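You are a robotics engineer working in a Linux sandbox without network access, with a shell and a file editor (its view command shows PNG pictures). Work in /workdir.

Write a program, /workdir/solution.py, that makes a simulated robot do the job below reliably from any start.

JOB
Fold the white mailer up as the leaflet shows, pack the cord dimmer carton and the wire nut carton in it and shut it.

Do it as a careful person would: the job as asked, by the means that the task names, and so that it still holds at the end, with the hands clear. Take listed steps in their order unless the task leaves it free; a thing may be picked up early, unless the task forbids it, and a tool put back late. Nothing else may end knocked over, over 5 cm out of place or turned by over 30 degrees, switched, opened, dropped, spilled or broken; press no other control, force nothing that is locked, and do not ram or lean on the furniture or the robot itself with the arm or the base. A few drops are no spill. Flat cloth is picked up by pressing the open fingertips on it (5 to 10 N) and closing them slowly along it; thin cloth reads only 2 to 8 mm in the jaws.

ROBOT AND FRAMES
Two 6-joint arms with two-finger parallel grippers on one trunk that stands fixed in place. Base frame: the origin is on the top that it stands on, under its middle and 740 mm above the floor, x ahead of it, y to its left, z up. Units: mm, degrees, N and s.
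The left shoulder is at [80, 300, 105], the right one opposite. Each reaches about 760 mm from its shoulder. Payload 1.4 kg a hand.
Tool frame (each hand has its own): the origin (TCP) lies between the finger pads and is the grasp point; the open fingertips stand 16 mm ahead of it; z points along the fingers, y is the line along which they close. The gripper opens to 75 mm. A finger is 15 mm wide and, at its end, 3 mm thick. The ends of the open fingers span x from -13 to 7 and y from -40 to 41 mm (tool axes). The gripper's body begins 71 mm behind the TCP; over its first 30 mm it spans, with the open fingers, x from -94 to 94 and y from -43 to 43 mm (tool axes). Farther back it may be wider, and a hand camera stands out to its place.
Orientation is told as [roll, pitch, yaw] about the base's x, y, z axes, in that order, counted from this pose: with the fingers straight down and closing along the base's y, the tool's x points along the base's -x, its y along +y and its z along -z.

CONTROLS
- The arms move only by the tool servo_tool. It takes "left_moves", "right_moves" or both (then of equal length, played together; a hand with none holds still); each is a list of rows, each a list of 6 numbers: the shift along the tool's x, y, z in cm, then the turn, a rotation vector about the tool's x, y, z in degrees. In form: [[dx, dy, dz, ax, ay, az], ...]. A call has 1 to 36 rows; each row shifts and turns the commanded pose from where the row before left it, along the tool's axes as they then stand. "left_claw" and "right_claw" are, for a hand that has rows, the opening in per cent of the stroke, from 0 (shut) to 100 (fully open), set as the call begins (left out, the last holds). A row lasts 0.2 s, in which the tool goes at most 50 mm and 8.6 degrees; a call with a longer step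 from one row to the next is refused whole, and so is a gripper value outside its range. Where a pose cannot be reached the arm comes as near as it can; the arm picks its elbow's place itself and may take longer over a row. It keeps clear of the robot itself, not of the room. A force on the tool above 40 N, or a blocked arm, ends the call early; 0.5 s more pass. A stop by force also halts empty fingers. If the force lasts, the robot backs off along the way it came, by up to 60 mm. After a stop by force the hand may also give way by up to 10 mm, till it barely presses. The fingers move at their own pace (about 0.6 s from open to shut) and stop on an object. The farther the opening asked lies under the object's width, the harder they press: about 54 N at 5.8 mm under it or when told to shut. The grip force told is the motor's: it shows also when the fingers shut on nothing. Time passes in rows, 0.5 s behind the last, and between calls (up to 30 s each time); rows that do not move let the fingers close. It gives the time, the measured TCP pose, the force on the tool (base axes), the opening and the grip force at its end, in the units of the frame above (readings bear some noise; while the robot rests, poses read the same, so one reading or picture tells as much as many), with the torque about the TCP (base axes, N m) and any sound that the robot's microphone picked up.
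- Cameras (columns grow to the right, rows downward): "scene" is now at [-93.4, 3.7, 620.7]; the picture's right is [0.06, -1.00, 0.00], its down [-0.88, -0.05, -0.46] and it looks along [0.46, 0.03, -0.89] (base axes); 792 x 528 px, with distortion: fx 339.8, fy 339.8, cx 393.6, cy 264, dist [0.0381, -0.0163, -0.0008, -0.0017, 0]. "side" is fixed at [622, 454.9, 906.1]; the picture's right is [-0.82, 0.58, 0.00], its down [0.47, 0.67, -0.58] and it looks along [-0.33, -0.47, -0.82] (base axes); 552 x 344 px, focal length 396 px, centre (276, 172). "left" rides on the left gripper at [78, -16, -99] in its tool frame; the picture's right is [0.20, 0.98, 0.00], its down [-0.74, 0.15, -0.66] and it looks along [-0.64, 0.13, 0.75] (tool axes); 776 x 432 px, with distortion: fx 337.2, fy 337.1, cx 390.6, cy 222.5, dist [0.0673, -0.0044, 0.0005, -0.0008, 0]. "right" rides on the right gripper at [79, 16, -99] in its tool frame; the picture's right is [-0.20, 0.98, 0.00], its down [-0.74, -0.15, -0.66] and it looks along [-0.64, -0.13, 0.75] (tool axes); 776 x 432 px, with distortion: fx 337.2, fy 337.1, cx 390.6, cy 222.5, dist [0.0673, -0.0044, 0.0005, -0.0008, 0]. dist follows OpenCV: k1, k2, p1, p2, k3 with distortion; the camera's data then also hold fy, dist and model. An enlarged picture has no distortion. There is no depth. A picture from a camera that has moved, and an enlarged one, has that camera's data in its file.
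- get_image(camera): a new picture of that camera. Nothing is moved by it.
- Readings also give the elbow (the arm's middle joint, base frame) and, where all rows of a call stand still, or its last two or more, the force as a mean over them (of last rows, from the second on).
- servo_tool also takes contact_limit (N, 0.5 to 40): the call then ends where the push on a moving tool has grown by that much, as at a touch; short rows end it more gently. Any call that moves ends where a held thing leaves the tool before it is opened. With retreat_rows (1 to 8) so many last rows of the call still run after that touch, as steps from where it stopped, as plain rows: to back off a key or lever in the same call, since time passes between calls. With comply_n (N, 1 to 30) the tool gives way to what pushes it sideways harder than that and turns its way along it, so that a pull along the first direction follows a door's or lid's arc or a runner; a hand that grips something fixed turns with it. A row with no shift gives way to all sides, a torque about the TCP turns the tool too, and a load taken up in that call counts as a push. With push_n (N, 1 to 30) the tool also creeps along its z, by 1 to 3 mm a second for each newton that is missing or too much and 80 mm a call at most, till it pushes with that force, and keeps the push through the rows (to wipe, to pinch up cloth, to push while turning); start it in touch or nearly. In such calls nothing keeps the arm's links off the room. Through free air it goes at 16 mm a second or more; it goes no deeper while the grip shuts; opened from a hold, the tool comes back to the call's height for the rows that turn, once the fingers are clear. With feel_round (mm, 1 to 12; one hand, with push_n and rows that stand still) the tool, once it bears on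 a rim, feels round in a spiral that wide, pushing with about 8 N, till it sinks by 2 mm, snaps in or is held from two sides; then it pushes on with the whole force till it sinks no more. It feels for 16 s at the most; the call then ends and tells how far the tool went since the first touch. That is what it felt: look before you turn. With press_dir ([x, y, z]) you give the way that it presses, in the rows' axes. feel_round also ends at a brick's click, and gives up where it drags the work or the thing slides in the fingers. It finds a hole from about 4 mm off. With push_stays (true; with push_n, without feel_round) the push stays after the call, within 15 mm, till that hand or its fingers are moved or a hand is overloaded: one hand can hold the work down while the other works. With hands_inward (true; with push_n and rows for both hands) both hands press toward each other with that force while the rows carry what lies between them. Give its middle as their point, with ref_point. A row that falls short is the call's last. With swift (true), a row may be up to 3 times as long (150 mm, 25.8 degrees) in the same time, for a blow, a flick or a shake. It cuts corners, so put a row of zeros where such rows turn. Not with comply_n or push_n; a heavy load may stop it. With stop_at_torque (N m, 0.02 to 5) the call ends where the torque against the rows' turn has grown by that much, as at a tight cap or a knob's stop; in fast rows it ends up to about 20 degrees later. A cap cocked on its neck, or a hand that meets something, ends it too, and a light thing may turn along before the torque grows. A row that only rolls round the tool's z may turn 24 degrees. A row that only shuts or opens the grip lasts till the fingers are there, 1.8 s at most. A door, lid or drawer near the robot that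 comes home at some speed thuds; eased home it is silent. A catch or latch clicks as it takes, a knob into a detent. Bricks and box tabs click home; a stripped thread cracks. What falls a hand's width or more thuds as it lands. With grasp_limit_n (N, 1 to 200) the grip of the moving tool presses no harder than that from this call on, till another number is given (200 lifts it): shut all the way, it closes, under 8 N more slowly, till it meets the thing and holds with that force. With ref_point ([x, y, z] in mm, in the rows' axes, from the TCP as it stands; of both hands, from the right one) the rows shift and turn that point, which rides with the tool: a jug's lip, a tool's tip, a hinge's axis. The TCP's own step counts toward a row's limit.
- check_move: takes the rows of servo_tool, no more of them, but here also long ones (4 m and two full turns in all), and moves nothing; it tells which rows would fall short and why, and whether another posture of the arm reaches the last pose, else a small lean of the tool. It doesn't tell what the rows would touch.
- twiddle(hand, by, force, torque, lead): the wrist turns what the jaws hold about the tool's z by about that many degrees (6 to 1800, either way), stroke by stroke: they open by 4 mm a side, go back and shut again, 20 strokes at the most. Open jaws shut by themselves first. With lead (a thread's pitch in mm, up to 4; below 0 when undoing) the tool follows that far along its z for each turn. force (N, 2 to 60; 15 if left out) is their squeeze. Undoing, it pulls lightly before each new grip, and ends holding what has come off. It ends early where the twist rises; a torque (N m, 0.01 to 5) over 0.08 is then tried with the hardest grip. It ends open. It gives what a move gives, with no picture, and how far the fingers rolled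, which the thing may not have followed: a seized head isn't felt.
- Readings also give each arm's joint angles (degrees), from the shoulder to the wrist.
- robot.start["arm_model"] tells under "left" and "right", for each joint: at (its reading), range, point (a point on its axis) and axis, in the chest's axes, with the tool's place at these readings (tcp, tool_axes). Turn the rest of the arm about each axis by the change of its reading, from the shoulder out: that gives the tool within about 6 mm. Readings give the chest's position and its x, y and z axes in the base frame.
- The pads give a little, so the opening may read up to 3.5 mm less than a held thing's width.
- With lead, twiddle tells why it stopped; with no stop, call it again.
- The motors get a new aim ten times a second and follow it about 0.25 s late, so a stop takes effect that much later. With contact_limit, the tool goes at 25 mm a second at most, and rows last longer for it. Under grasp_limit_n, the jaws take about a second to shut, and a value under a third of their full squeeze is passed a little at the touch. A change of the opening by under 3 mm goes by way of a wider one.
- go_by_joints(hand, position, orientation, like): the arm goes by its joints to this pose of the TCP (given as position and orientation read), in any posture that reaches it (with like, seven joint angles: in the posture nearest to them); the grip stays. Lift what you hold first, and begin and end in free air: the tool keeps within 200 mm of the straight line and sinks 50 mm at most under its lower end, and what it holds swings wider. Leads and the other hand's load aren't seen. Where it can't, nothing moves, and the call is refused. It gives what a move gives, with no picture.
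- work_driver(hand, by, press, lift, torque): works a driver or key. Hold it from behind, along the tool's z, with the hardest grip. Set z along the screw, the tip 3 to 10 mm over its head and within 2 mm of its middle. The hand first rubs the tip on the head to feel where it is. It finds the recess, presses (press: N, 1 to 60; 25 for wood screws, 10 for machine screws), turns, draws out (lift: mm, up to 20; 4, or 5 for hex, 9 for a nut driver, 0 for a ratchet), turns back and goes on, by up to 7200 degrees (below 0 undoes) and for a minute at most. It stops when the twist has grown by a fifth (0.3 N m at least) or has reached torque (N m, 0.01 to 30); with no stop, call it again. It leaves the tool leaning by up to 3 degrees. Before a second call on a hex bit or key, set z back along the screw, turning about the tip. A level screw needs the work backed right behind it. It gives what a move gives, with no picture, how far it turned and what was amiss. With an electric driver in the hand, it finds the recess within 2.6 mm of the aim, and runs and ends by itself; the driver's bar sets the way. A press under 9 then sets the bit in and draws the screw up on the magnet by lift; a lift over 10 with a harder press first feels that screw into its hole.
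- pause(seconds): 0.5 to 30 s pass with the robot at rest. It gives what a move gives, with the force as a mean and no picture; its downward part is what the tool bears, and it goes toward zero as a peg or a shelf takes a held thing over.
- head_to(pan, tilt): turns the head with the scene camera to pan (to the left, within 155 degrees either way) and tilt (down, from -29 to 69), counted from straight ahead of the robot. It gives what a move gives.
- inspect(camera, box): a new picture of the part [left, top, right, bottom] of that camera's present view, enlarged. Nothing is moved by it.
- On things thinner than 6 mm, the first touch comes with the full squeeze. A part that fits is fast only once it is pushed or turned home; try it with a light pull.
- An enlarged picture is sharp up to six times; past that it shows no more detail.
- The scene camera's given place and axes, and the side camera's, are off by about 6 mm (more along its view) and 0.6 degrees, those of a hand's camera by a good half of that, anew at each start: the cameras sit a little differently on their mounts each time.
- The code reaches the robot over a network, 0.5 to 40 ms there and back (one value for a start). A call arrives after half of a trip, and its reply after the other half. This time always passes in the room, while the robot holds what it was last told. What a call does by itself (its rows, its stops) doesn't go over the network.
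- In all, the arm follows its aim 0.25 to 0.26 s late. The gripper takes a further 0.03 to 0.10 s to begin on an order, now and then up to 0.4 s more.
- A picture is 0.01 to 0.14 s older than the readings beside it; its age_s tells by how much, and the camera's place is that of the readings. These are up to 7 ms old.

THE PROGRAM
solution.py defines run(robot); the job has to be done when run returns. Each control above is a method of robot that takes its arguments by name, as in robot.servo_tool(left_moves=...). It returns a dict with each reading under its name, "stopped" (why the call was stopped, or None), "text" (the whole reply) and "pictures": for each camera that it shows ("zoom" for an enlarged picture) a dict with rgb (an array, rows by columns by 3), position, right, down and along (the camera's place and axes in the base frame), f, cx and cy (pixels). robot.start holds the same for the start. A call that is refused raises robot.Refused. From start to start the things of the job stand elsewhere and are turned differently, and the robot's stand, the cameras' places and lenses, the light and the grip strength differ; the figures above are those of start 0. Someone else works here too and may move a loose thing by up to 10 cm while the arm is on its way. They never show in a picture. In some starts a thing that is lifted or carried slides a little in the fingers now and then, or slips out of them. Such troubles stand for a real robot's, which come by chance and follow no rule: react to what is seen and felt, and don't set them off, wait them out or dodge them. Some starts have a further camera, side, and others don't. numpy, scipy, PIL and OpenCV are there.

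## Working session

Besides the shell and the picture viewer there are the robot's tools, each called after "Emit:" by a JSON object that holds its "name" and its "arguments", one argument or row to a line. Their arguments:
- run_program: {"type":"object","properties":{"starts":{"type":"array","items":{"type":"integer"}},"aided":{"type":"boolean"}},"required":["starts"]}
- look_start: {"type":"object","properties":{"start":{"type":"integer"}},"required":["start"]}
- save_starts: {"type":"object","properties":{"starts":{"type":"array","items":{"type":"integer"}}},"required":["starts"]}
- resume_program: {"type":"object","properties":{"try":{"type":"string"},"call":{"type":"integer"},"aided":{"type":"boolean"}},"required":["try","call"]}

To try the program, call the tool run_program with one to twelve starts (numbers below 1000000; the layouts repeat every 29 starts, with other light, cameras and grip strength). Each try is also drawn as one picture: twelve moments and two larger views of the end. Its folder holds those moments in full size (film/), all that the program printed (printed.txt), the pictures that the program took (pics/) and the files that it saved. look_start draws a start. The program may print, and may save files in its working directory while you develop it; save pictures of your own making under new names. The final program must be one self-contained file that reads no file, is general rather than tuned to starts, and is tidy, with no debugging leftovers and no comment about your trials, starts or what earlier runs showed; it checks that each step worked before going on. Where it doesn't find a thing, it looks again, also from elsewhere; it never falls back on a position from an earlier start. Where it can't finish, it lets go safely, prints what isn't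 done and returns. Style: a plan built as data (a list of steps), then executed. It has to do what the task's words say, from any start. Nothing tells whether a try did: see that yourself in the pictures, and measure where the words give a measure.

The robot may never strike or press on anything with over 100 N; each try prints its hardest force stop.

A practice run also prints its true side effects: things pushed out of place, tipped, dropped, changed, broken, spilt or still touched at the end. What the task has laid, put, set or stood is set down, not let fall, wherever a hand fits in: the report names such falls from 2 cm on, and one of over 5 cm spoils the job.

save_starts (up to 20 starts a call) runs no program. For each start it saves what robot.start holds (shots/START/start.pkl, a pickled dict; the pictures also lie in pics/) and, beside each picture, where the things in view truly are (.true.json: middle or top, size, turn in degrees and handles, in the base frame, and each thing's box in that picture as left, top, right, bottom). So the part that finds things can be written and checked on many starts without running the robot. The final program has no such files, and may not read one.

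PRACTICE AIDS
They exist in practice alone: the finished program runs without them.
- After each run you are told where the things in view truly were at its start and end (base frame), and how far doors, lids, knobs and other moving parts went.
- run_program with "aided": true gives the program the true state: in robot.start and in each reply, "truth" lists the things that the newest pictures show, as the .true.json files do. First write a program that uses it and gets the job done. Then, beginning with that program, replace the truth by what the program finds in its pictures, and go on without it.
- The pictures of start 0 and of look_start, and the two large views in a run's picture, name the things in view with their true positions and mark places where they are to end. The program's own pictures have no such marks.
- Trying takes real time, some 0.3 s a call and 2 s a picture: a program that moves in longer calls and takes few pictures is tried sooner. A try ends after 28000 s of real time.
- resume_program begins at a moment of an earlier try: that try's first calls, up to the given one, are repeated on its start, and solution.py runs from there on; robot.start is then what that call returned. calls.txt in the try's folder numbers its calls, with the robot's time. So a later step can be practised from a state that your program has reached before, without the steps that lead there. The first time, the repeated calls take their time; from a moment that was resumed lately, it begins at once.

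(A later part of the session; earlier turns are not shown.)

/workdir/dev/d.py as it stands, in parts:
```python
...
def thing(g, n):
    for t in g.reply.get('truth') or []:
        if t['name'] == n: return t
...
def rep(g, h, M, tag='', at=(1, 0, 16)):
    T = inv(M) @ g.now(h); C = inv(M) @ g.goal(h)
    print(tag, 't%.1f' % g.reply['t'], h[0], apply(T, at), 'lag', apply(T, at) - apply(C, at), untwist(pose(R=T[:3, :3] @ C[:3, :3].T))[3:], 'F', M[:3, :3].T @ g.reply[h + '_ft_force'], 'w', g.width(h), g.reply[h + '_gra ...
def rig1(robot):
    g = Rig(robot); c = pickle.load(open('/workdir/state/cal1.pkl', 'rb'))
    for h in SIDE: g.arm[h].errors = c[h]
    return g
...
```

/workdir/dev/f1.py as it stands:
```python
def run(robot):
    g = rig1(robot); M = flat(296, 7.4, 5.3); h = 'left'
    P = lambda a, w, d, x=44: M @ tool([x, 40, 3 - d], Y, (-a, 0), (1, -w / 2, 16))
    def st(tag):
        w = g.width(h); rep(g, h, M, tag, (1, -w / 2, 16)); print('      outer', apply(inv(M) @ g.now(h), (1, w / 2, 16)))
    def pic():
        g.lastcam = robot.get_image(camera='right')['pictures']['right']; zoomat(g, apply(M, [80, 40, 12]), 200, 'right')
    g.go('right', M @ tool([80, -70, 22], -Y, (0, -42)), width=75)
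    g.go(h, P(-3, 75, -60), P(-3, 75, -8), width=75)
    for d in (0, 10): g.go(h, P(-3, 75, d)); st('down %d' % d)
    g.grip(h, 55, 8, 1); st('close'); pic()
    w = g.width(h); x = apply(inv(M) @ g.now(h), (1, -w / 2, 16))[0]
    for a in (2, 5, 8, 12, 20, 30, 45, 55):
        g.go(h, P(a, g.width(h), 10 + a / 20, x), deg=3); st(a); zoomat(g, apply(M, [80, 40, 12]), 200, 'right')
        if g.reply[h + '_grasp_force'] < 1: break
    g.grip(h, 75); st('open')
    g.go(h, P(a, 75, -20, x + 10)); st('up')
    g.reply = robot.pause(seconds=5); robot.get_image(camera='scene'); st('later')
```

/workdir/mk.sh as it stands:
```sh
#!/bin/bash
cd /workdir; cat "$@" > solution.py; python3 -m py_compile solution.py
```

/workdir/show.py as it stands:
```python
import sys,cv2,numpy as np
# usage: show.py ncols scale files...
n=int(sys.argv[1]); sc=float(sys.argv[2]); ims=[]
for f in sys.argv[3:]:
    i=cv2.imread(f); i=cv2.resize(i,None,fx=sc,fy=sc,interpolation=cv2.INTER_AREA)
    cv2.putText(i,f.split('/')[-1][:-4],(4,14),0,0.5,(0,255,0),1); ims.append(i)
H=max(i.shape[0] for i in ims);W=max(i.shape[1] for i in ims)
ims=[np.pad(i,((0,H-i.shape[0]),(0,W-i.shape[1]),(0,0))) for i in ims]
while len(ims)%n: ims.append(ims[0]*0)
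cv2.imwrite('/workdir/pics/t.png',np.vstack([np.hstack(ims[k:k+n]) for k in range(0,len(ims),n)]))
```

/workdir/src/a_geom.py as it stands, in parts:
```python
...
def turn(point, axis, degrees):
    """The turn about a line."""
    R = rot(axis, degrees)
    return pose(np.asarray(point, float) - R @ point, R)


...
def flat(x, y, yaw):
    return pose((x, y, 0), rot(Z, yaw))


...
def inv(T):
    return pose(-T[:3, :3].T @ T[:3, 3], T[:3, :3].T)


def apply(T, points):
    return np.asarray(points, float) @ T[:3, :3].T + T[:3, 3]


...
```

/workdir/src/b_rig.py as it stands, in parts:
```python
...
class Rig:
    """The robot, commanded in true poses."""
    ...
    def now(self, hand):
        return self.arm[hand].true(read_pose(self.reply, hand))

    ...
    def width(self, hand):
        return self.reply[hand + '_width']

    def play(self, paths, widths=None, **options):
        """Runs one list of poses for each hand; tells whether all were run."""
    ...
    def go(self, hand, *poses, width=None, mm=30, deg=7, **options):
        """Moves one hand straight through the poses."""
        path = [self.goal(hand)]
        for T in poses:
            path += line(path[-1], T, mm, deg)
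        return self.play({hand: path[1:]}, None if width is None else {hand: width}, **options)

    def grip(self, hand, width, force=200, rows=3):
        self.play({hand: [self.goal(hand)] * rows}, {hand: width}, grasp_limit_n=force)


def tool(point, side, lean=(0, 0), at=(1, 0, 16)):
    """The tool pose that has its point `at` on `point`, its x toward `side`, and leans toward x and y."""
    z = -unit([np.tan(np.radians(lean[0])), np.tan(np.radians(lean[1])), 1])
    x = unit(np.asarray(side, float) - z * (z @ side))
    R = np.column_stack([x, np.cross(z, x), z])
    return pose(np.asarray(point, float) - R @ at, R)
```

Emit:
{"name": "run_program", "arguments": {
  "starts": [1],
  "aided": true
}}

```text
start 1: the program ran to its end; ended at 20 s after 13 calls; force stops 0; side effects: none; picture: runs/019_start1/film.png
truly, at the start (base frame, mm): white mailer middle [296.0, 7.0, 2.0], turned 95.0 degrees; cord dimmer carton middle [250.0, 429.0, 9.0], turned 46.0 degrees; white mailer inside top [292.0, 7.0, 3.0], turned 95.0 degrees; wire nut carton middle [250.0, -322.0, 9.0], turned -56.0 degrees; white mailer left inner wall middle [314.0, -181.0, 2.0], turned to -0.0 degrees (shut 90.0, open 0.0); white mailer left wall top middle [311.0, -147.0, 2.0], turned to -0.0 degrees (shut 90.0, open 0.0); yellow t-shirt middle [50.0, 578.0, 35.0], its own corners (two of the hem, then the upper outer ends) [[77.0, 536.0, 1.0], [40.0, 576.0, 1.0], [77.0, 691.0, 1.0], [86.0, 608.0, 1.0]], the middle of its top edge [71.0, 610.0, 58.0], 16% lying open; white mailer left front ear middle [388.0, -92.0, 2.0], turned to -0.0 degrees (shut 90.0, open 0.0); white mailer left outer wall middle [308.0, -112.0, 2.0], turned to -0.0 degrees (shut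 90.0, open 0.0); white mailer left back ear middle [225.0, -108.0, 2.0], turned to 0.0 degrees (shut 90.0, open 0.0); white mailer right inner wall middle [278.0, 195.0, 2.0], turned to -0.0 degrees (shut 90.0, open 0.0); white mailer front wall middle [378.0, 15.0, 2.0], turned to 0.0 degrees (shut 90.0, open 0.0); white mailer left lid wing middle [142.0, -108.0, 2.0], turned to 0.0 degrees (shut 90.0, open 0.0); white mailer right wall top middle [281.0, 161.0, 2.0], turned to -0.0 degrees (shut 90.0, open 0.0); white mailer back wall middle [213.0, -1.0, 2.0], turned to -0.0 degrees (shut 90.0, open 0.0); white mailer right outer wall middle [285.0, 127.0, 2.0], turned to -0.0 degrees (shut 90.0, open 0.0)
truly, at the end (base frame, mm): white mailer middle [292.0, 7.0, 2.0], turned 96.0 degrees; cord dimmer carton middle [250.0, 429.0, 9.0], turned 46.0 degrees; white mailer inside top [288.0, 6.0, 3.0], turned 96.0 degrees; wire nut carton middle [250.0, -322.0, 9.0], turned -56.0 degrees; white mailer left front ear middle [384.0, -92.0, 2.0], turned to 0.0 degrees (shut 90.0, open 0.0); white mailer front wall middle [374.0, 15.0, 2.0], turned to 0.0 degrees (shut 90.0, open 0.0); white mailer right front ear middle [362.0, 122.0, 2.0], turned to 0.0 degrees (shut 90.0, open 0.0); white mailer left outer wall middle [304.0, -113.0, 2.0], turned to 0.0 degrees (shut 90.0, open 0.0); white mailer left wall top middle [307.0, -147.0, 2.0], turned to 0.0 degrees (shut 90.0, open 0.0); white mailer right outer wall middle [280.0, 126.0, 2.0], turned to 0.0 degrees (shut 90.0, open 0.0); white mailer left inner wall middle [311.0, -181.0, 2.0], turned to -0.0 degrees (shut 90.0, open 0.0); white mailer right wall top middle [276.0, 161.0, 2.0], turned to -0.0 degrees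 (shut 90.0, open 0.0); white mailer left back ear middle [222.0, -109.0, 2.0], turned to 0.0 degrees (shut 90.0, open 0.0); white mailer right inner wall middle [273.0, 194.0, 2.0], turned to -0.0 degrees (shut 90.0, open 0.0); white mailer back wall middle [209.0, -2.0, 2.0], turned to -0.0 degrees (shut 90.0, open 0.0); white mailer right back ear middle [200.0, 105.0, 2.0], turned to 0.0 degrees (shut 90.0, open 0.0)
truly, parts that move: white mailer left inner wall turns from 90 (shut) to 0 (open) degrees: -0 at the start, -0 to -0 on the way, -0 at the end; white mailer left wall top turns from 90 (shut) to 0 (open) degrees: -0 at the start, -0 to -0 on the way, 0 at the end; white mailer left front ear turns from 90 (shut) to 0 (open) degrees: -0 at the start, -0 to -0 on the way, 0 at the end; white mailer left outer wall turns from 90 (shut) to 0 (open) degrees: -0 at the start, -0 to -0 on the way, 0 at the end; white mailer left back ear turns from 90 (shut) to 0 (open) degrees: 0 at the start, 0 to 0 on the way, 0 at the end; white mailer right inner wall turns from 90 (shut) to 0 (open) degrees: -0 at the start, -0 to -0 on the way, -0 at the end; white mailer front wall turns from 90 (shut) to 0 (open) degrees: 0 at the start, 0 to 0 on the way, 0 at the end; white mailer left lid wing turns from 90 (shut) to 0 (open) degrees: 0 at the start, 0 to 0 on the way, 0 at the end
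down 0 t8.5 l [45.5 42.2  5.1] lag [1.4 2.2 2.1] [ 0.1 -0.  -0.1] F [ 0.2 -1.8  0.1] w 74.9 0.1  M ([296.0, 7.0, 2.0], 95.0, 0) 
      outer [120.3  42.    1.2]
down 10 t9.3 l [45.1 42.4  4.6] lag [ 1.   2.4 11.6] [ 0.2  0.1 -0. ] F [ 0.5  0.2 -0.4] w 74.9 0.1  M ([296.0, 7.0, 2.0], 95.0, 0) 
      outer [119.9  42.3   0.6]
close t11.0 l [55.2 41.4  4. ] lag [ 1.   1.4 11.6] [ 0.2 -0.  -0.1] F [-0.6 -0.   0.5] w 54.5 0.1  M ([292.0, 7.0, 2.0], 96.0, 0) 
      outer [109.6  41.3   1.2]
2 t11.9 l [55.4 41.6  3.5] lag [ 0.2  1.6 10.6] [ 0.1  0.1 -0.3] F [ 0.6 -0.8  0.5] w 54.5 0.2  M ([292.0, 7.0, 2.0], 96.0, 0) 
      outer [109.9  41.3   5.3]
open t13.3 l [45.2 41.6  3.2] lag [ 0.2  1.6 10.6] [0.1 0.2 0.1] F [-0.7 -0.4 -0.1] w 74.9 0.1  M ([292.0, 7.0, 2.0], 96.0, 0) 
      outer [120.1  41.7   5.5]
up t14.2 l [63.6 44.4 33.2] lag [-1.7  4.4 10.2] [0.9 1.  0.2] F [-2.1  3.1 -0.1] w 74.9 0.2  M ([292.0, 7.0, 2.0], 96.0, 0) 
      outer [138.5  44.6  34.5]
later t19.7 l [63.7 44.  33.2] lag [-1.6  4.  10.2] [0.8 0.9 0.2] F [-0.3  0.1  1.1] w 74.9 0.1  M ([292.0, 7.0, 2.0], 96.0, 0) 
      outer [138.6  44.3  34.6]
```

```bash
cd /workdir; cat runs/019_start1/calls.txt | head -20; ls runs/019_start1/pics | grep png; python3 show.py 2 0.8 runs/019_start1/pics/00[5-9]_*.png runs/019_start1/film/05*.png 2>&1 | tail -1; ls runs/019_start1/film
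```

```text
1 3.7 s servo_tool
2 7.8 s servo_tool
3 8.5 s servo_tool
4 9.3 s servo_tool
5 11.0 s servo_tool
6 11.0 s get_image
7 11.0 s inspect
8 11.9 s servo_tool
9 12.0 s inspect
10 13.3 s servo_tool
11 14.2 s servo_tool
12 19.7 s pause
13 19.7 s get_image
000_left.png
000_right.png
000_scene.png
000_side.png
007_right.png
008_zoom.png
010_zoom.png
016_scene.png
00_0s.png
01_0s.png
02_8s.png
03_8s.png
04_13s.png
05_13s.png
06_20s.png
07_20s.png
08_20s.png
09_20s.png
10_20s.png
11_20s.png
```

```bash
cd /workdir; python3 show.py 2 0.8 runs/019_start1/pics/007_right.png runs/019_start1/pics/008_zoom.png runs/019_start1/pics/010_zoom.png runs/019_start1/film/03_8s.png
```

```text
(no output)
```

View /workdir/pics/t.png

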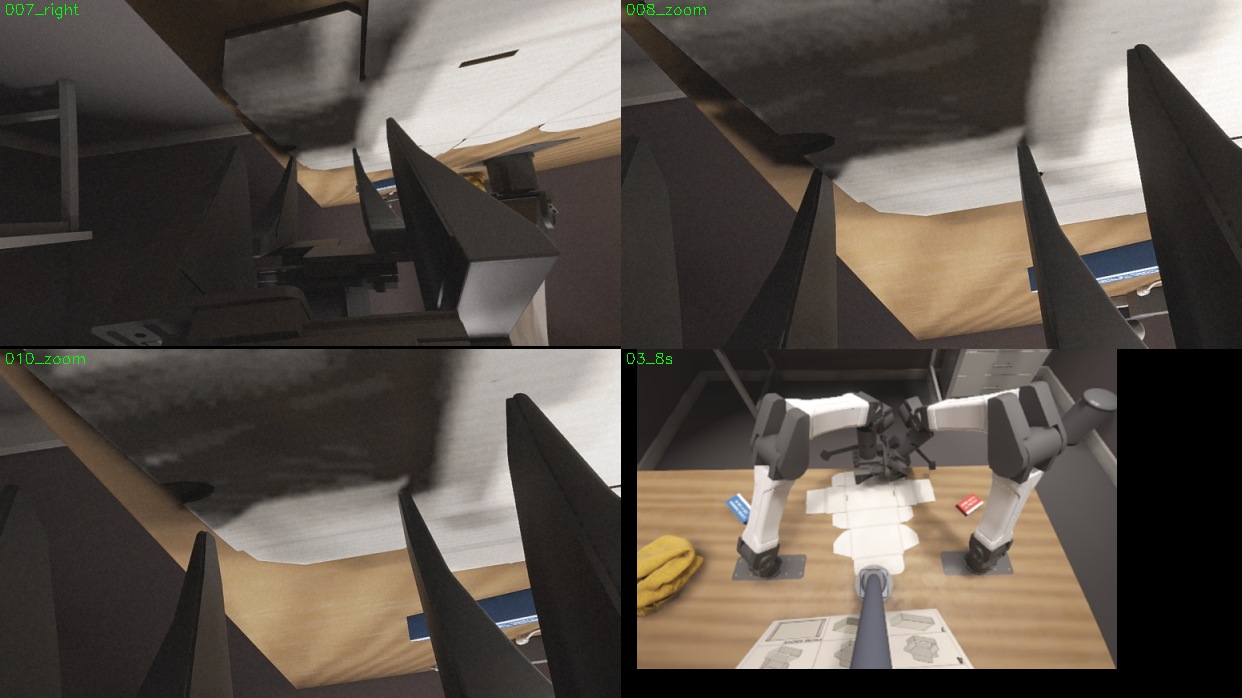

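```bash
cd /workdir; cat >> dev/d.py <<'EOF'
_play = Rig.play
def _p(self, *a, **k):
    r = _play(self, *a, **k)
    t = [l for l in self.reply['text'].split('\n') if not l.startswith(('t:', 'left_', 'right_', 'chest', 'head', 'truth'))]
    t = ' | '.join(t)[:420]
    if t and t != getattr(self, 'lasttext', None): print('  TEXT', t)
    self.lasttext = t
    return r
Rig.play = _p
EOF
sed -i 's/tool(\[80, -70, 22\], -Y, (0, -42))/tool([80, -130, 22], -Y, (0, -42))/; s/200, .right.)/150, "right")/g' dev/f1.py
./mk.sh src/a_geom.py src/b_rig.py dev/d.py dev/f1.py
```

```text
(no output)
```

Emit:
{"name": "run_program", "arguments": {
  "starts": [1],
  "aided": true
}}

```text
start 1: the program ran to its end; ended at 29 s after 21 calls; force stops 0; side effects: none; picture: runs/020_start1/film.png
truly, at the start (base frame, mm): white mailer middle [296.0, 7.0, 2.0], turned 95.0 degrees; cord dimmer carton middle [250.0, 429.0, 9.0], turned 46.0 degrees; white mailer inside top [292.0, 7.0, 3.0], turned 95.0 degrees; wire nut carton middle [250.0, -322.0, 9.0], turned -56.0 degrees; white mailer left inner wall middle [314.0, -181.0, 2.0], turned to -0.0 degrees (shut 90.0, open 0.0); white mailer left wall top middle [311.0, -147.0, 2.0], turned to -0.0 degrees (shut 90.0, open 0.0); yellow t-shirt middle [50.0, 578.0, 35.0], its own corners (two of the hem, then the upper outer ends) [[77.0, 536.0, 1.0], [40.0, 576.0, 1.0], [77.0, 691.0, 1.0], [86.0, 608.0, 1.0]], the middle of its top edge [71.0, 610.0, 58.0], 16% lying open; white mailer left front ear middle [388.0, -92.0, 2.0], turned to -0.0 degrees (shut 90.0, open 0.0); white mailer left outer wall middle [308.0, -112.0, 2.0], turned to -0.0 degrees (shut 90.0, open 0.0); white mailer left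 back ear middle [225.0, -108.0, 2.0], turned to 0.0 degrees (shut 90.0, open 0.0); white mailer right inner wall middle [278.0, 195.0, 2.0], turned to -0.0 degrees (shut 90.0, open 0.0); white mailer front wall middle [378.0, 15.0, 2.0], turned to 0.0 degrees (shut 90.0, open 0.0); white mailer left lid wing middle [142.0, -108.0, 2.0], turned to 0.0 degrees (shut 90.0, open 0.0); white mailer right wall top middle [281.0, 161.0, 2.0], turned to -0.0 degrees (shut 90.0, open 0.0); white mailer back wall middle [213.0, -1.0, 2.0], turned to -0.0 degrees (shut 90.0, open 0.0); white mailer right outer wall middle [285.0, 127.0, 2.0], turned to -0.0 degrees (shut 90.0, open 0.0)
truly, at the end (base frame, mm): white mailer middle [300.0, 8.0, 2.0], turned 95.0 degrees; cord dimmer carton middle [250.0, 429.0, 9.0], turned 46.0 degrees; white mailer inside top [296.0, 8.0, 3.0], turned 95.0 degrees; wire nut carton middle [250.0, -322.0, 9.0], turned -56.0 degrees; white mailer left front ear middle [391.0, -92.0, 3.0], turned to 0.0 degrees (shut 90.0, open 0.0); white mailer front wall middle [382.0, 16.0, 3.0], turned to 3.0 degrees (shut 90.0, open 0.0); white mailer right front ear middle [371.0, 123.0, 3.0], turned to 0.0 degrees (shut 90.0, open 0.0); white mailer left wall top middle [314.0, -146.0, 2.0], turned to -0.0 degrees (shut 90.0, open 0.0); white mailer left outer wall middle [310.0, -111.0, 2.0], turned to 0.0 degrees (shut 90.0, open 0.0); white mailer left inner wall middle [317.0, -180.0, 2.0], turned to -0.0 degrees (shut 90.0, open 0.0); white mailer right outer wall middle [289.0, 128.0, 2.0], turned to 0.2 degrees (shut 90.0, open 0.0); white mailer right wall top middle [285.0, 162.0, 2.0], turned to -0.0 degrees (shut 90.0, open 0.0); white mailer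 left back ear middle [228.0, -106.0, 2.0], turned to 0.0 degrees (shut 90.0, open 0.0); white mailer back wall middle [217.0, 0.0, 2.0], turned to -0.0 degrees (shut 90.0, open 0.0); white mailer right inner wall middle [282.0, 196.0, 2.0], turned to -0.0 degrees (shut 90.0, open 0.0); white mailer right back ear middle [208.0, 108.0, 2.0], turned to 0.0 degrees (shut 90.0, open 0.0)
truly, parts that move: white mailer left inner wall turns from 90 (shut) to 0 (open) degrees: -0 at the start, -0 to -0 on the way, -0 at the end; white mailer left wall top turns from 90 (shut) to 0 (open) degrees: -0 at the start, -0 to -0 on the way, -0 at the end; white mailer left front ear turns from 90 (shut) to 0 (open) degrees: -0 at the start, -0 to -0 on the way, 0 at the end; white mailer left outer wall turns from 90 (shut) to 0 (open) degrees: -0 at the start, -0 to -0 on the way, 0 at the end; white mailer left back ear turns from 90 (shut) to 0 (open) degrees: 0 at the start, 0 to 0 on the way, 0 at the end; white mailer right inner wall turns from 90 (shut) to 0 (open) degrees: -0 at the start, -0 to -0 on the way, -0 at the end; white mailer front wall turns from 90 (shut) to 0 (open) degrees: 0 at the start, 0 to 16 on the way, 3 at the end; white mailer left lid wing turns from 90 (shut) to 0 (open) degrees: 0 at the start, 0 to 0 on the way, 0 at the end
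  TEXT right joints allow a turn about the tool's z of: [200.0, -40.0]
  TEXT left joints allow a turn about the tool's z of: [70.0, -170.0]
down 0 t8.4 l [44.4 40.8  4.2] lag [0.4 0.8 1.2] [-0.1 -0.1  0.4] F [-0.1  0.2  0.2] w 74.9 0.1  M ([296.0, 7.0, 2.0], 95.0, 0) 
      outer [119.2  41.3   0.4]
down 10 t9.2 l [45.1 41.7  1.2] lag [0.9 1.7 8.2] [ 0.2 -0.7  0.3] F [ 0.6 -2.1 15.6] w 74.6 0.0  M ([296.0, 7.0, 2.0], 95.0, 0) 
      outer [119.7  42.1  -1.8]
close t14.7 l [48.7 41.8  0.9] lag [1.1 1.8 8.1] [ 0.  -0.6  0.3] F [ 2.2 -2.5 17.2] w 67.7 5.4  M ([298.0, 8.0, 2.0], 95.0, 0) 
      outer [116.4  42.1  -1.9]
2 t15.8 l [49.1 40.9  1.1] lag [-0.5  0.9  8.1] [-0.1  0.  -0.1] F [ 0.8 -0.3 14.6] w 65.8 11.1  M ([298.0, 8.0, 2.0], 95.0, 0) frwa=4.5
      outer [114.9  40.9   3.3]
  TEXT left joints allow a turn about the tool's z of: [70.0, -160.0]
5 t16.8 l [49.7 41.   1.2] lag [0.8 1.  8.4] [-0.1 -0.2 -0. ] F [ 2.8 -2.9 16.8] w 65.5 9.5  M ([298.0, 8.0, 2.0], 95.0, 0) frwa=7.8
      outer [114.9  41.    7.1]
8 t17.7 l [50.4 41.5  1. ] lag [1.5 1.5 8.3] [-0.1 -0.5  0. ] F [ 1.6 -2.  19.6] w 65.3 9.4  M ([298.0, 8.0, 2.0], 95.0, 0) frwa=11.4
      outer [115.   41.5  10.6]
  TEXT left joints allow a turn about the tool's z of: [80.0, -160.0]
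12 t18.7 l [50.7 41.9  1.2] lag [1.8 1.9 8.8] [ 0.2 -1.   0.2] F [-0.1 -2.  19.7] w 65.0 8.0  M ([298.0, 8.0, 2.0], 95.0, 0) frwa=16.0
      outer [114.1  42.   15.8]
20 t20.3 l [53.7 42.1  1.8] lag [-0.3  2.1  7.9] [ 0.3 -0.7 -0.3] F [-3.4 -0.6 17.2] w 53.8 0.0  M ([300.0, 8.0, 2.0], 95.0, 0) frwa=3.0
      outer [104.1  41.8  20.9]
open t22.5 l [52.  40.2  3.3] lag [ 7.7  0.2 12.9] [ 0.2 -3.1 -0.5] F [-0.4 -0.6  3.1] w 74.4 0.1  M ([300.0, 8.0, 2.0], 95.0, 0) frwa=3.0
      outer [120.5  39.5  32.5]
up t23.4 l [58.1 40.3 24. ] lag [-0.9  0.3  0.9] [ 0.2 -0.2  0.2] F [-0.7  0.5 -0.5] w 74.6 0.0  M ([300.0, 8.0, 2.0], 95.0, 0) frwa=3.0
      outer [128.1  40.5  49.7]
later t28.9 l [58.2 40.1 24.2] lag [-0.7  0.1  1.1] [ 0.2 -0.2  0.2] F [-0.9  1.5 -0.9] w 74.6 0.0  M ([300.0, 8.0, 2.0], 95.0, 0) frwa=3.0
      outer [128.3  40.3  49.9]
```

```bash
cd /workdir; python3 show.py 2 0.9 runs/020_start1/pics/*zoom.png
```

```text
(no output)
```

View /workdir/pics/t.png

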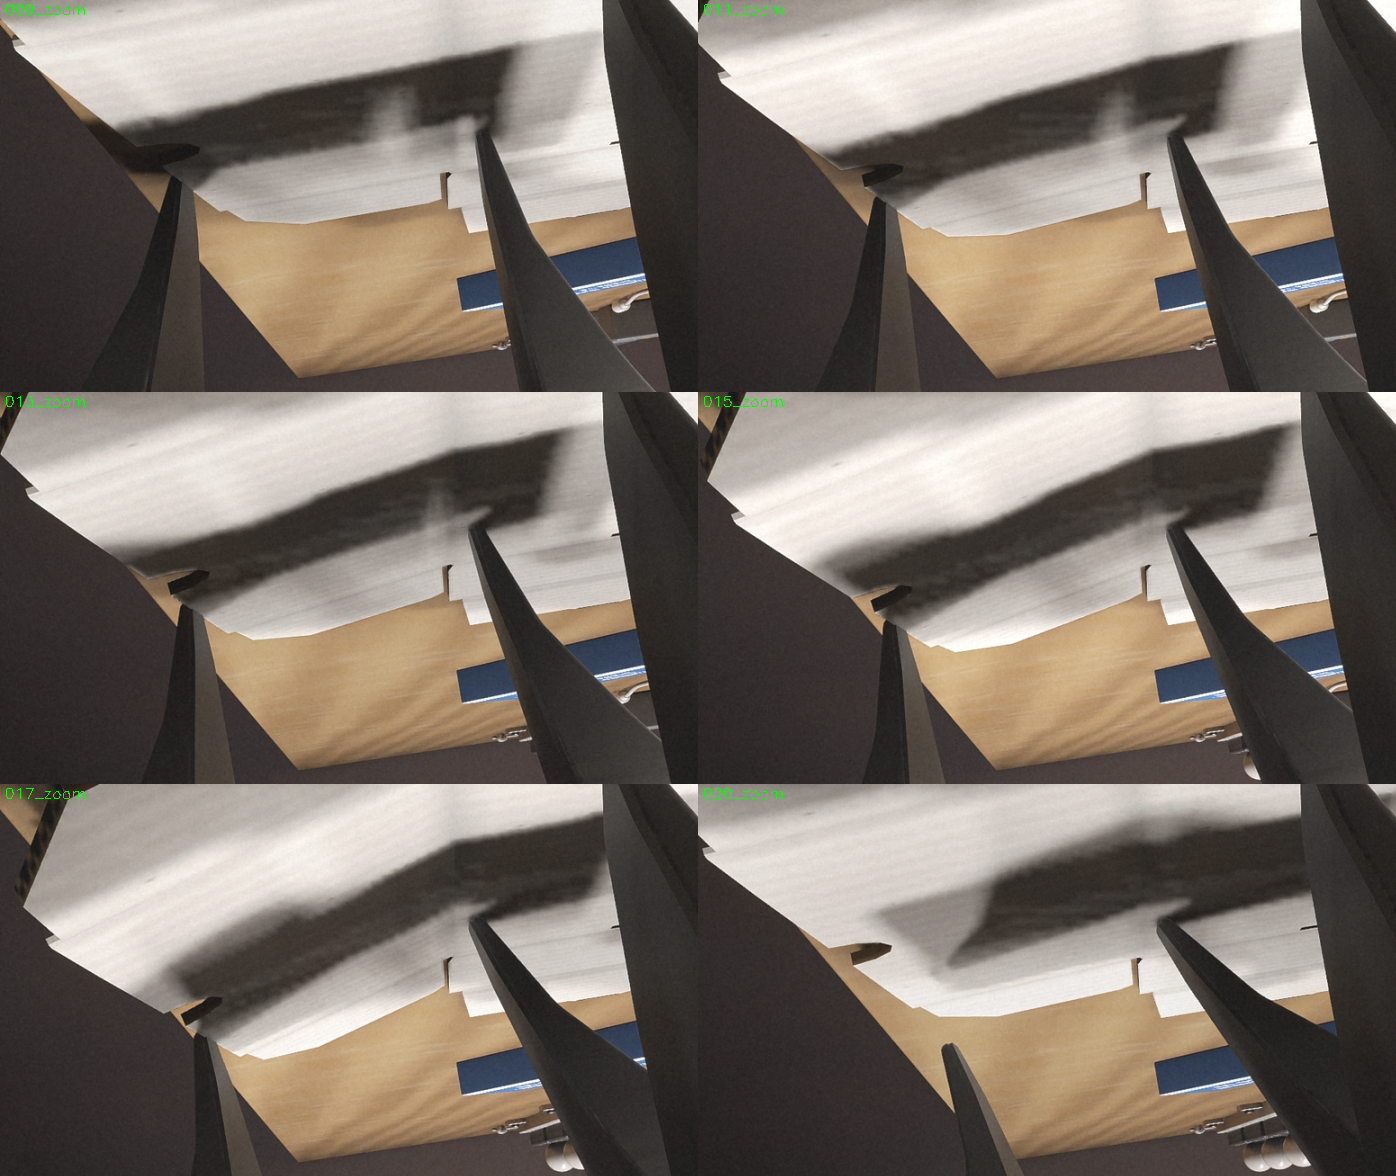

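```bash
cd /workdir; sed -i "s/'chest', 'head', 'truth'))\]/'chest', 'head', 'truth')) and 'joints allow' not in l]/" dev/d.py; cat > dev/f1.py <<'EOF'
def run(robot):
    g = rig1(robot); M = flat(296, 7.4, 5.3); h = 'left'
    P = lambda a, w, d, x=44: M @ tool([x, 40, 3 - d], Y, (-a, 0), (1, -w / 2, 16))
    def st(tag):
        w = g.width(h); rep(g, h, M, tag, (1, -w / 2, 16)); print('      outer', apply(inv(M) @ g.now(h), (1, w / 2, 16)))
    g.go(h, P(-2.5, 75, -60), P(-2.5, 75, -8), width=75)
    for d in (0, 14): g.go(h, P(-2.5, 75, d)); st('down %d' % d)
    g.grip(h, 45, 14, 1); st('close')
    w = g.width(h); x = apply(inv(M) @ g.now(h), (1, -w / 2, 16))[0]
    for a in (4, 12, 18, 24, 32, 42, 55):
        g.go(h, P(a, g.width(h), 14 - a / 20, x), deg=3); st(a)
        if g.reply[h + '_grasp_force'] < 1: break
    robot.get_image(camera=h)
    g.go(h, P(a, 75, -3, x), width=75); st('open')
    g.go(h, P(a, 75, -20, x - 10)); st('up')
    g.reply = robot.pause(seconds=5); st('later')
    g.reply = robot.pause(seconds=20); robot.get_image(camera='scene'); st('later')
EOF
./mk.sh src/a_geom.py src/b_rig.py dev/d.py dev/f1.py
```

```text
(no output)
```

Emit:
{"name": "run_program", "arguments": {
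  "starts": [1],
  "aided": true
}}

```text
start 1: the program ran to its end; ended at 44 s after 14 calls; force stops 0; side effects: none; picture: runs/021_start1/film.png
truly, at the start (base frame, mm): white mailer middle [296.0, 7.0, 2.0], turned 95.0 degrees; cord dimmer carton middle [250.0, 429.0, 9.0], turned 46.0 degrees; white mailer inside top [292.0, 7.0, 3.0], turned 95.0 degrees; wire nut carton middle [250.0, -322.0, 9.0], turned -56.0 degrees; white mailer left inner wall middle [314.0, -181.0, 2.0], turned to -0.0 degrees (shut 90.0, open 0.0); white mailer left wall top middle [311.0, -147.0, 2.0], turned to -0.0 degrees (shut 90.0, open 0.0); yellow t-shirt middle [50.0, 578.0, 35.0], its own corners (two of the hem, then the upper outer ends) [[77.0, 536.0, 1.0], [40.0, 576.0, 1.0], [77.0, 691.0, 1.0], [86.0, 608.0, 1.0]], the middle of its top edge [71.0, 610.0, 58.0], 16% lying open; white mailer left front ear middle [388.0, -92.0, 2.0], turned to -0.0 degrees (shut 90.0, open 0.0); white mailer left outer wall middle [308.0, -112.0, 2.0], turned to -0.0 degrees (shut 90.0, open 0.0); white mailer left back ear middle [225.0, -108.0, 2.0], turned to 0.0 degrees (shut 90.0, open 0.0); white mailer right inner wall middle [278.0, 195.0, 2.0], turned to -0.0 degrees (shut 90.0, open 0.0); white mailer front wall middle [378.0, 15.0, 2.0], turned to 0.0 degrees (shut 90.0, open 0.0); white mailer left lid wing middle [142.0, -108.0, 2.0], turned to 0.0 degrees (shut 90.0, open 0.0); white mailer right wall top middle [281.0, 161.0, 2.0], turned to -0.0 degrees (shut 90.0, open 0.0); white mailer back wall middle [213.0, -1.0, 2.0], turned to -0.0 degrees (shut 90.0, open 0.0); white mailer right outer wall middle [285.0, 127.0, 2.0], turned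 to -0.0 degrees (shut 90.0, open 0.0)
truly, at the end (base frame, mm): white mailer middle [301.0, 8.0, 2.0], turned 95.0 degrees; cord dimmer carton middle [250.0, 429.0, 9.0], turned 46.0 degrees; white mailer inside top [297.0, 8.0, 3.0], turned 95.0 degrees; wire nut carton middle [250.0, -322.0, 9.0], turned -56.0 degrees; white mailer front wall middle [383.0, 16.0, 5.0], turned to 6.8 degrees (shut 90.0, open 0.0); white mailer right front ear middle [371.0, 123.0, 5.0], turned to 0.0 degrees (shut 90.0, open 0.0); white mailer right outer wall middle [289.0, 128.0, 2.0], turned to 0.0 degrees (shut 90.0, open 0.0); white mailer right wall top middle [286.0, 162.0, 2.0], turned to -0.0 degrees (shut 90.0, open 0.0); white mailer back wall middle [218.0, 0.0, 2.0], turned to -0.0 degrees (shut 90.0, open 0.0); white mailer left front ear middle [392.0, -91.0, 5.0], turned to 0.0 degrees (shut 90.0, open 0.0); white mailer right back ear middle [209.0, 108.0, 2.0], turned to 0.0 degrees (shut 90.0, open 0.0); white mailer right inner wall middle [283.0, 196.0, 2.0], turned to -0.0 degrees (shut 90.0, open 0.0); white mailer left outer wall middle [312.0, -111.0, 2.0], turned to 0.2 degrees (shut 90.0, open 0.0); white mailer left inner wall middle [318.0, -180.0, 2.0], turned to -0.0 degrees (shut 90.0, open 0.0); white mailer left wall top middle [315.0, -146.0, 2.0], turned to -0.0 degrees (shut 90.0, open 0.0); white mailer left back ear middle [229.0, -106.0, 2.0], turned to -0.0 degrees (shut 90.0, open 0.0)
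truly, parts that move: white mailer left inner wall turns from 90 (shut) to 0 (open) degrees: -0 at the start, -0 to -0 on the way, -0 at the end; white mailer left wall top turns from 90 (shut) to 0 (open) degrees: -0 at the start, -0 to -0 on the way, -0 at the end; white mailer left front ear turns from 90 (shut) to 0 (open) degrees: -0 at the start, -0 to -0 on the way, 0 at the end; white mailer left outer wall turns from 90 (shut) to 0 (open) degrees: -0 at the start, -0 to 0.2 on the way, 0.2 at the end; white mailer left back ear turns from 90 (shut) to 0 (open) degrees: 0 at the start, 0 to 0 on the way, -0 at the end; white mailer right inner wall turns from 90 (shut) to 0 (open) degrees: -0 at the start, -0 to -0 on the way, -0 at the end; white mailer front wall turns from 90 (shut) to 0 (open) degrees: 0 at the start, 0 to 23.5 on the way, 6.8 at the end; white mailer left lid wing turns from 90 (shut) to 0 (open) degrees: 0 at the start, 0 to 0 on the way, 0 at the end
down 0 t4.9 l [42.7 38.7  5.1] lag [-1.4 -1.3  2.1] [0.  0.2 0.1] F [ 0.  -0.7  0.1] w 74.9 0.1  M ([296.0, 7.0, 2.0], 95.0, 0) 
      outer [117.5  38.8   1.6]
down 14 t5.7 l [43.  40.2  0.1] lag [-1.1  0.2 11.1] [-0.3 -0.4  0.1] F [ 3.2 -2.9 21.9] w 74.9 0.2  M ([296.0, 7.0, 2.0], 95.0, 0) 
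      outer [117.8  40.2  -2.6]
close t11.3 l [44.9 40.2  0.2] lag [-1.5  0.2 11.3] [-0.3 -0.2  0.2] F [ 1.1 -3.6 21.8] w 70.1 11.4  M ([297.0, 7.0, 2.0], 95.0, 0) 
      outer [115.   40.4  -2.6]
4 t12.4 l [44.6 39.9  0.4] lag [-0.5 -0.1 11.1] [-0.3 -0.1 -0. ] F [ 1.1 -2.9 22.9] w 69.8 9.8  M ([297.0, 8.0, 2.0], 95.0, 0) frwa=7.2
      outer [114.2  39.9   5.3]
12 t14.0 l [46.  40.   0.5] lag [ 0.6  0.  10.9] [-0.2 -0.6 -0. ] F [-1.9 -0.1 21. ] w 68.9 12.9  M ([297.0, 8.0, 2.0], 95.0, 0) frwa=16.7
      outer [113.2  40.   15.5]
18 t15.1 l [46.3 40.5  0.9] lag [ 1.1  0.5 10.9] [-0.3 -0.7  0. ] F [-2.9 -1.9 24. ] w 68.4 10.2  M ([297.0, 8.0, 2.0], 95.0, 0) frwa=23.5
      outer [111.1  40.6  22.8]
24 t16.8 l [51.9 40.7  1.8] lag [-0.3  0.7  8.4] [ 0.2 -0.6 -0.3] F [-4.  -1.2 14.8] w 52.6 0.1  M ([301.0, 8.0, 2.0], 95.0, 0) frwa=6.8
      outer [99.7 40.4 23.7]
open t17.5 l [46.1 40.1  6.7] lag [1.  0.1 0.7] [ 0.1 -0.6 -0.1] F [-0.5  0.7  0.4] w 74.6 0.0  M ([301.0, 8.0, 2.0], 95.0, 0) frwa=6.8
      outer [114.   39.9  37.7]
up t18.2 l [34.7 40.  21.3] lag [-0.4  0.  -1.8] [ 0.2 -0.1 -0.2] F [-0.1  1.6 -0.6] w 74.6 0.0  M ([301.0, 8.0, 2.0], 95.0, 0) frwa=6.8
      outer [102.8  39.7  51.7]
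later t23.7 l [34.8 39.8 21.5] lag [-0.3 -0.2 -1.6] [ 0.2 -0.1 -0.2] F [ 0.1 -0.1 -0.9] w 74.6 0.2  M ([301.0, 8.0, 2.0], 95.0, 0) frwa=6.8
      outer [102.9  39.5  51.9]
later t44.2 l [34.9 39.6 21.8] lag [-0.3 -0.4 -1.3] [ 0.1 -0.1 -0.2] F [-0.5  0.2 -0.1] w 74.6 0.0  M ([301.0, 8.0, 2.0], 95.0, 0) frwa=6.8
      outer [103.   39.3  52.2]
```

```bash
cd /workdir; cat > dev/f2.py <<'EOF'
def ang(g, n): return thing(g, 'white mailer ' + n)['now']
def run(robot):
    g = rig1(robot); M = flat(301.3, 8, 5.3); h = 'left'
    P = lambda a, w, d, x=44: M @ tool([x, 40, 3 - d], Y, (-a, 0), (1, -w / 2, 16))
    def st(tag):
        w = g.width(h); rep(g, h, M, tag, (1, -w / 2, 16))
    g.go(h, P(-2, 75, -15), P(-2, 75, -4), width=75)
    for d in (0, 12): g.go(h, P(-2, 75, d)); st('down %d' % d)
    g.grip(h, 45, 12, 1); st('close')
    w = g.width(h); x = apply(inv(M) @ g.now(h), (1, -w / 2, 16))[0]
    for a in (8, 16, 24, 32, 42, 55):
        g.go(h, P(a, g.width(h), 12 - a / 20, x), deg=3); st(a)
        if g.reply[h + '_grasp_force'] < 1: break
    robot.get_image(camera=h)
    g.go(h, P(a, 75, -3, x), width=75); st('open')
    g.go(h, P(a, 75, -70, x - 10)); st('up')
    M = flat(*thing(g, 'white mailer')['centre'][:2], 5.3); a = ang(g, 'front wall')
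    if a < 25: return
    W = lambda a, r=25: M @ turn([51.5, 0, 1.5], -Y, a - 90) @ tool([51.5, 40, 1.5 + r], Y, at=(1, 0, 16))
    for b in (90, 110, 130, 145):
        s = max(a, 68)
        g.go(h, W(s, 80), width=75); g.go(h, W(s, 30)); g.grip(h, 0); st('pinch')
        g.play({h: [W(k, 30) for k in np.linspace(s, b, 10)]}); rep(g, h, M, 'fold %d' % b); print(g.reply[h + '_moment'])
        g.play({h: [W(k, 30) for k in np.linspace(b, b - 20, 5)]}); rep(g, h, M, 'back')
        g.grip(h, 60); g.go(h, W(b - 20, 80)); rep(g, h, M, 'free')
        M = flat(*thing(g, 'white mailer')['centre'][:2], 5.3); a = ang(g, 'front wall')
    g.reply = robot.pause(seconds=20); robot.get_image(camera='scene'); st('later')
EOF
./mk.sh src/a_geom.py src/b_rig.py dev/d.py dev/f2.py; cat runs/021_start1/calls.txt | tail -5
```

```text
10 17.5 s servo_tool
11 18.2 s servo_tool
12 23.7 s pause
13 44.2 s pause
14 44.2 s get_image
```

Emit:
{"name": "resume_program", "arguments": {
  "try": "021_start1",
  "call": 11,
  "aided": true
}}

```text
start 1: the program crashed; ended at 37 s after 13 calls; force stops 0; side effects: none; picture: runs/022_start1/film.png
truly, at the start (base frame, mm): white mailer middle [296.0, 7.0, 2.0], turned 95.0 degrees; cord dimmer carton middle [250.0, 429.0, 9.0], turned 46.0 degrees; white mailer inside top [292.0, 7.0, 3.0], turned 95.0 degrees; wire nut carton middle [250.0, -322.0, 9.0], turned -56.0 degrees; white mailer left inner wall middle [314.0, -181.0, 2.0], turned to -0.0 degrees (shut 90.0, open 0.0); white mailer left wall top middle [311.0, -147.0, 2.0], turned to -0.0 degrees (shut 90.0, open 0.0); yellow t-shirt middle [50.0, 578.0, 35.0], its own corners (two of the hem, then the upper outer ends) [[77.0, 536.0, 1.0],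 [40.0, 576.0, 1.0], [77.0, 691.0, 1.0], [86.0, 608.0, 1.0]], the middle of its top edge [71.0, 610.0, 58.0], 16% lying open; white mailer left front ear middle [388.0, -92.0, 2.0], turned to -0.0 degrees (shut 90.0, open 0.0); white mailer left outer wall middle [308.0, -112.0, 2.0], turned to -0.0 degrees (shut 90.0, open 0.0); white mailer left back ear middle [225.0, -108.0, 2.0], turned to 0.0 degrees (shut 90.0, open 0.0); white mailer right inner wall middle [278.0, 195.0, 2.0], turned to -0.0 degrees (shut 90.0, open 0.0); white mailer front wall middle [378.0, 15.0, 2.0], turned to 0.0 degrees (shut 90.0, open 0.0); white mailer left lid wing middle [142.0, -108.0, 2.0], turned to 0.0 degrees (shut 90.0, open 0.0); white mailer right wall top middle [281.0, 161.0, 2.0], turned to -0.0 degrees (shut 90.0, open 0.0); white mailer back wall middle [213.0, -1.0, 2.0], turned to -0.0 degrees (shut 90.0, open 0.0); white mailer right outer wall middle [285.0, 127.0, 2.0], turned to -0.0 degrees (shut 90.0, open 0.0)
truly, at the end (base frame, mm): white mailer middle [301.0, 9.0, 2.0], turned 95.0 degrees; cord dimmer carton middle [250.0, 429.0, 9.0], turned 46.0 degrees; white mailer inside top [297.0, 9.0, 3.0], turned 95.0 degrees; wire nut carton middle [250.0, -322.0, 9.0], turned -56.0 degrees; white mailer front wall middle [379.0, 16.0, 16.0], turned to 28.4 degrees (shut 90.0, open 0.0); white mailer right front ear middle [369.0, 123.0, 16.0], turned to 0.0 degrees (shut 90.0, open 0.0); white mailer right outer wall middle [290.0, 128.0, 2.0], turned to 0.3 degrees (shut 90.0, open 0.0); white mailer right wall top middle [287.0, 163.0, 2.0], turned to -0.0 degrees (shut 90.0, open 0.0); white mailer back wall middle [218.0, 2.0, 2.0], turned to -0.0 degrees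 (shut 90.0, open 0.0); white mailer left front ear middle [388.0, -91.0, 16.0], turned to 0.0 degrees (shut 90.0, open 0.0); white mailer right back ear middle [210.0, 109.0, 2.0], turned to 0.0 degrees (shut 90.0, open 0.0); white mailer right inner wall middle [284.0, 197.0, 2.0], turned to -0.0 degrees (shut 90.0, open 0.0); white mailer left inner wall middle [317.0, -179.0, 2.0], turned to -0.0 degrees (shut 90.0, open 0.0); white mailer left outer wall middle [311.0, -111.0, 2.0], turned to 0.2 degrees (shut 90.0, open 0.0); white mailer left wall top middle [314.0, -145.0, 2.0], turned to -0.0 degrees (shut 90.0, open 0.0); white mailer left back ear middle [229.0, -105.0, 2.0], turned to 0.0 degrees (shut 90.0, open 0.0)
truly, parts that move: white mailer left inner wall turns from 90 (shut) to 0 (open) degrees: -0 at the start, -0 to -0 on the way, -0 at the end; white mailer left wall top turns from 90 (shut) to 0 (open) degrees: -0 at the start, -0 to -0 on the way, -0 at the end; white mailer left front ear turns from 90 (shut) to 0 (open) degrees: -0 at the start, -0 to -0 on the way, 0 at the end; white mailer left outer wall turns from 90 (shut) to 0 (open) degrees: -0 at the start, -0 to 0.2 on the way, 0.2 at the end; white mailer left back ear turns from 90 (shut) to 0 (open) degrees: 0 at the start, 0 to 0 on the way, 0 at the end; white mailer right inner wall turns from 90 (shut) to 0 (open) degrees: -0 at the start, -0 to -0 on the way, -0 at the end; white mailer front wall turns from 90 (shut) to 0 (open) degrees: 0 at the start, 0 to 62.9 on the way, 28.4 at the end; white mailer left lid wing turns from 90 (shut) to 0 (open) degrees: 0 at the start, 0 to 0 on the way, 0 at the end
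down 0 t20.5 l [45.5 40.4  5.9] lag [1.3 0.4 2.9] [-0.1 -0.1  0.6] F [0.7 0.2 0. ] w 74.6 0.2  M ([301.0, 8.0, 2.0], 95.0, 0) frwa=6.8
down 12 t21.2 l [44.6 40.3  0.9] lag [0.3 0.3 9.9] [-0.3 -0.2  0.5] F [ 3.3 -1.6 16.8] w 74.4 0.0  M ([301.0, 8.0, 2.0], 95.0, 0) frwa=6.8
close t26.7 l [48.  41.5  1.1] lag [-0.8  1.5 10.3] [-0.2  0.2  0.5] F [ 1.2 -1.7 14.2] w 65.3 7.1  M ([301.0, 8.0, 2.0], 95.0, 0) frwa=7.0
8 t28.0 l [50.1 41.6  1.4] lag [0.8 1.6 9.8] [-0.1 -0.3  0.4] F [ 1.4 -1.8 16.6] w 62.6 8.0  M ([301.0, 8.0, 2.0], 95.0, 0) frwa=17.7
16 t29.7 l [52.9 41.5  2.1] lag [3.  1.5 9.8] [ 0.1 -1.1  0.2] F [-0.  -0.4 13.3] w 58.8 14.7  M ([300.0, 8.0, 2.0], 95.0, 0) frwa=22.3
24 t30.8 l [52.9 41.6  2.6] lag [ 4.9  1.6 10.4] [ 0.1 -1.4  0.4] F [-0.9 -0.  13. ] w 58.8 15.5  M ([300.0, 8.0, 2.0], 95.0, 0) frwa=30.5
32 t31.9 l [52.8 41.8  3. ] lag [ 4.8  1.8 10.4] [ 0.3 -1.8  0.4] F [-3.7 -0.3 13.7] w 58.8 15.1  M ([300.0, 8.0, 2.0], 95.0, 0) frwa=38.8
42 t33.2 l [53.4 41.4  4.3] lag [ 5.   1.4 10.8] [ 0.5 -1.7  0.5] F [-2.2  0.2  8.6] w 57.6 8.4  M ([300.0, 9.0, 2.0], 95.0, 0) frwa=48.6
55 t35.2 l [55.4 40.8  8.4] lag [ 6.1  0.8 12.8] [ 0.4 -2.7  0.9] F [-1.6 -1.   7.2] w 53.0 7.8  M ([301.0, 9.0, 2.0], 95.0, 0) frwa=62.9
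open t36.2 l [47.9 41.8  9.1] lag [-0.2  1.8  3.1] [ 0.  -0.2  0.3] F [-0.1 -0.4 -1.2] w 74.9 0.0  M ([301.0, 9.0, 2.0], 95.0, 0) frwa=28.4
up t37.3 l [38.4 40.  74.1] lag [ 0.3 -0.   1.1] [-0.1  0.2  0.2] F [-0.5  1.4 -1.4] w 74.9 0.0  M ([301.0, 9.0, 2.0], 95.0, 0) frwa=28.4
Traceback (most recent call last):
  File "solution.py", line 264, in run
    g.go(h, W(s, 80), width=75); g.go(h, W(s, 30)); g.grip(h, 0); st('pinch')
    ~~~~^^^^^^^^^^^^^^^^^^^^^^^
  File "solution.py", line 199, in go
    return self.play({hand: path[1:]}, None if width is None else {hand: width}, **options)
           ~~~~~~~~~^^^^^^^^^^^^^^^^^^^^^^^^^^^^^^^^^^^^^^^^^^^^^^^^^^^^^^^^^^^^^^^^^^^^^^^
  File "solution.py", line 236, in _p
    r = _play(self, *a, **k)
  File "solution.py", line 173, in play
    raise Trouble('a pose is out of the %s arm\'s reach' % hand)
<run_path>.Trouble: a pose is out of the left arm's reach
```

```bash
cd /workdir
cat > dev/f2.py <<'EOF'
def ang(g, n): return thing(g, 'white mailer ' + n)['now']
def run(robot):
    g = rig1(robot); M = flat(301.3, 8.7, 5.3); h = 'left'
    P = lambda a, w, d, x=48: M @ tool([x, 40, 3 - d], Y, (-a, 0), (1, -w / 2, 16))
    g.go(h, P(5, 75, -60), P(5, 75, -4), P(5, 75, 5), width=75, grasp_limit_n=200); rep(g, h, M, 'down')
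    for w in (60, 45, 30, 15, 0):
        g.go(h, P(5, w, 5, 48 + (75 - w) / 30), width=w); rep(g, h, M, 'w')
    robot.get_image(camera=h)
    W = lambda a, r=25: M @ turn([51.5, 0, 1.5], -Y, a - 90) @ tool([51.5, 40, 1.5 + r], Y, at=(1, 0, 16))
    def free(tag):
        nonlocal M
        g.go(h, W(90, 12), width=75); g.go(h, M @ tool([84, 40, 75], Y)); rep(g, h, M, 'free ' + tag)
        M = flat(*thing(g, 'white mailer')['centre'][:2], 5.3)
    def take():
        g.go(h, P(5, 75, -60), P(5, 75, -4), P(5, 75, 2), width=75)
        for w in (50, 25): g.go(h, P(5, w, 2, 48), width=w)
        g.go(h, W(90, 14)); g.grip(h, 0); rep(g, h, M, 'pinch')
    def letgo(tag):
        nonlocal M
        g.go(h, P(0, 75, -6), width=75); g.go(h, P(0, 75, -75)); rep(g, h, M, 'FREE ' + tag)
        M = flat(*thing(g, 'white mailer')['centre'][:2], 5.3)
    letgo('90')
    for b, wait in ((90, 20), (120, 0), (120, 20), (145, 0)):
        take()
        g.play({h: [W(k, 14) for k in np.linspace(90, b, 10)]}); rep(g, h, M, 'fold %d' % b); print(g.reply[h + '_moment'])
        if wait: g.reply = robot.pause(seconds=wait)
        g.play({h: [W(k, 14) for k in np.linspace(b, 90, 10)]}); rep(g, h, M, 'back'); print(g.reply[h + '_moment'])
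        letgo('%d wait %d' % (b, wait))
EOF
./mk.sh src/a_geom.py src/b_rig.py dev/d.py dev/f2.py; cat runs/022_start1/calls.txt | tail -3
```

```text
22 35.3 s get_image
23 36.2 s servo_tool
24 37.3 s servo_tool
```

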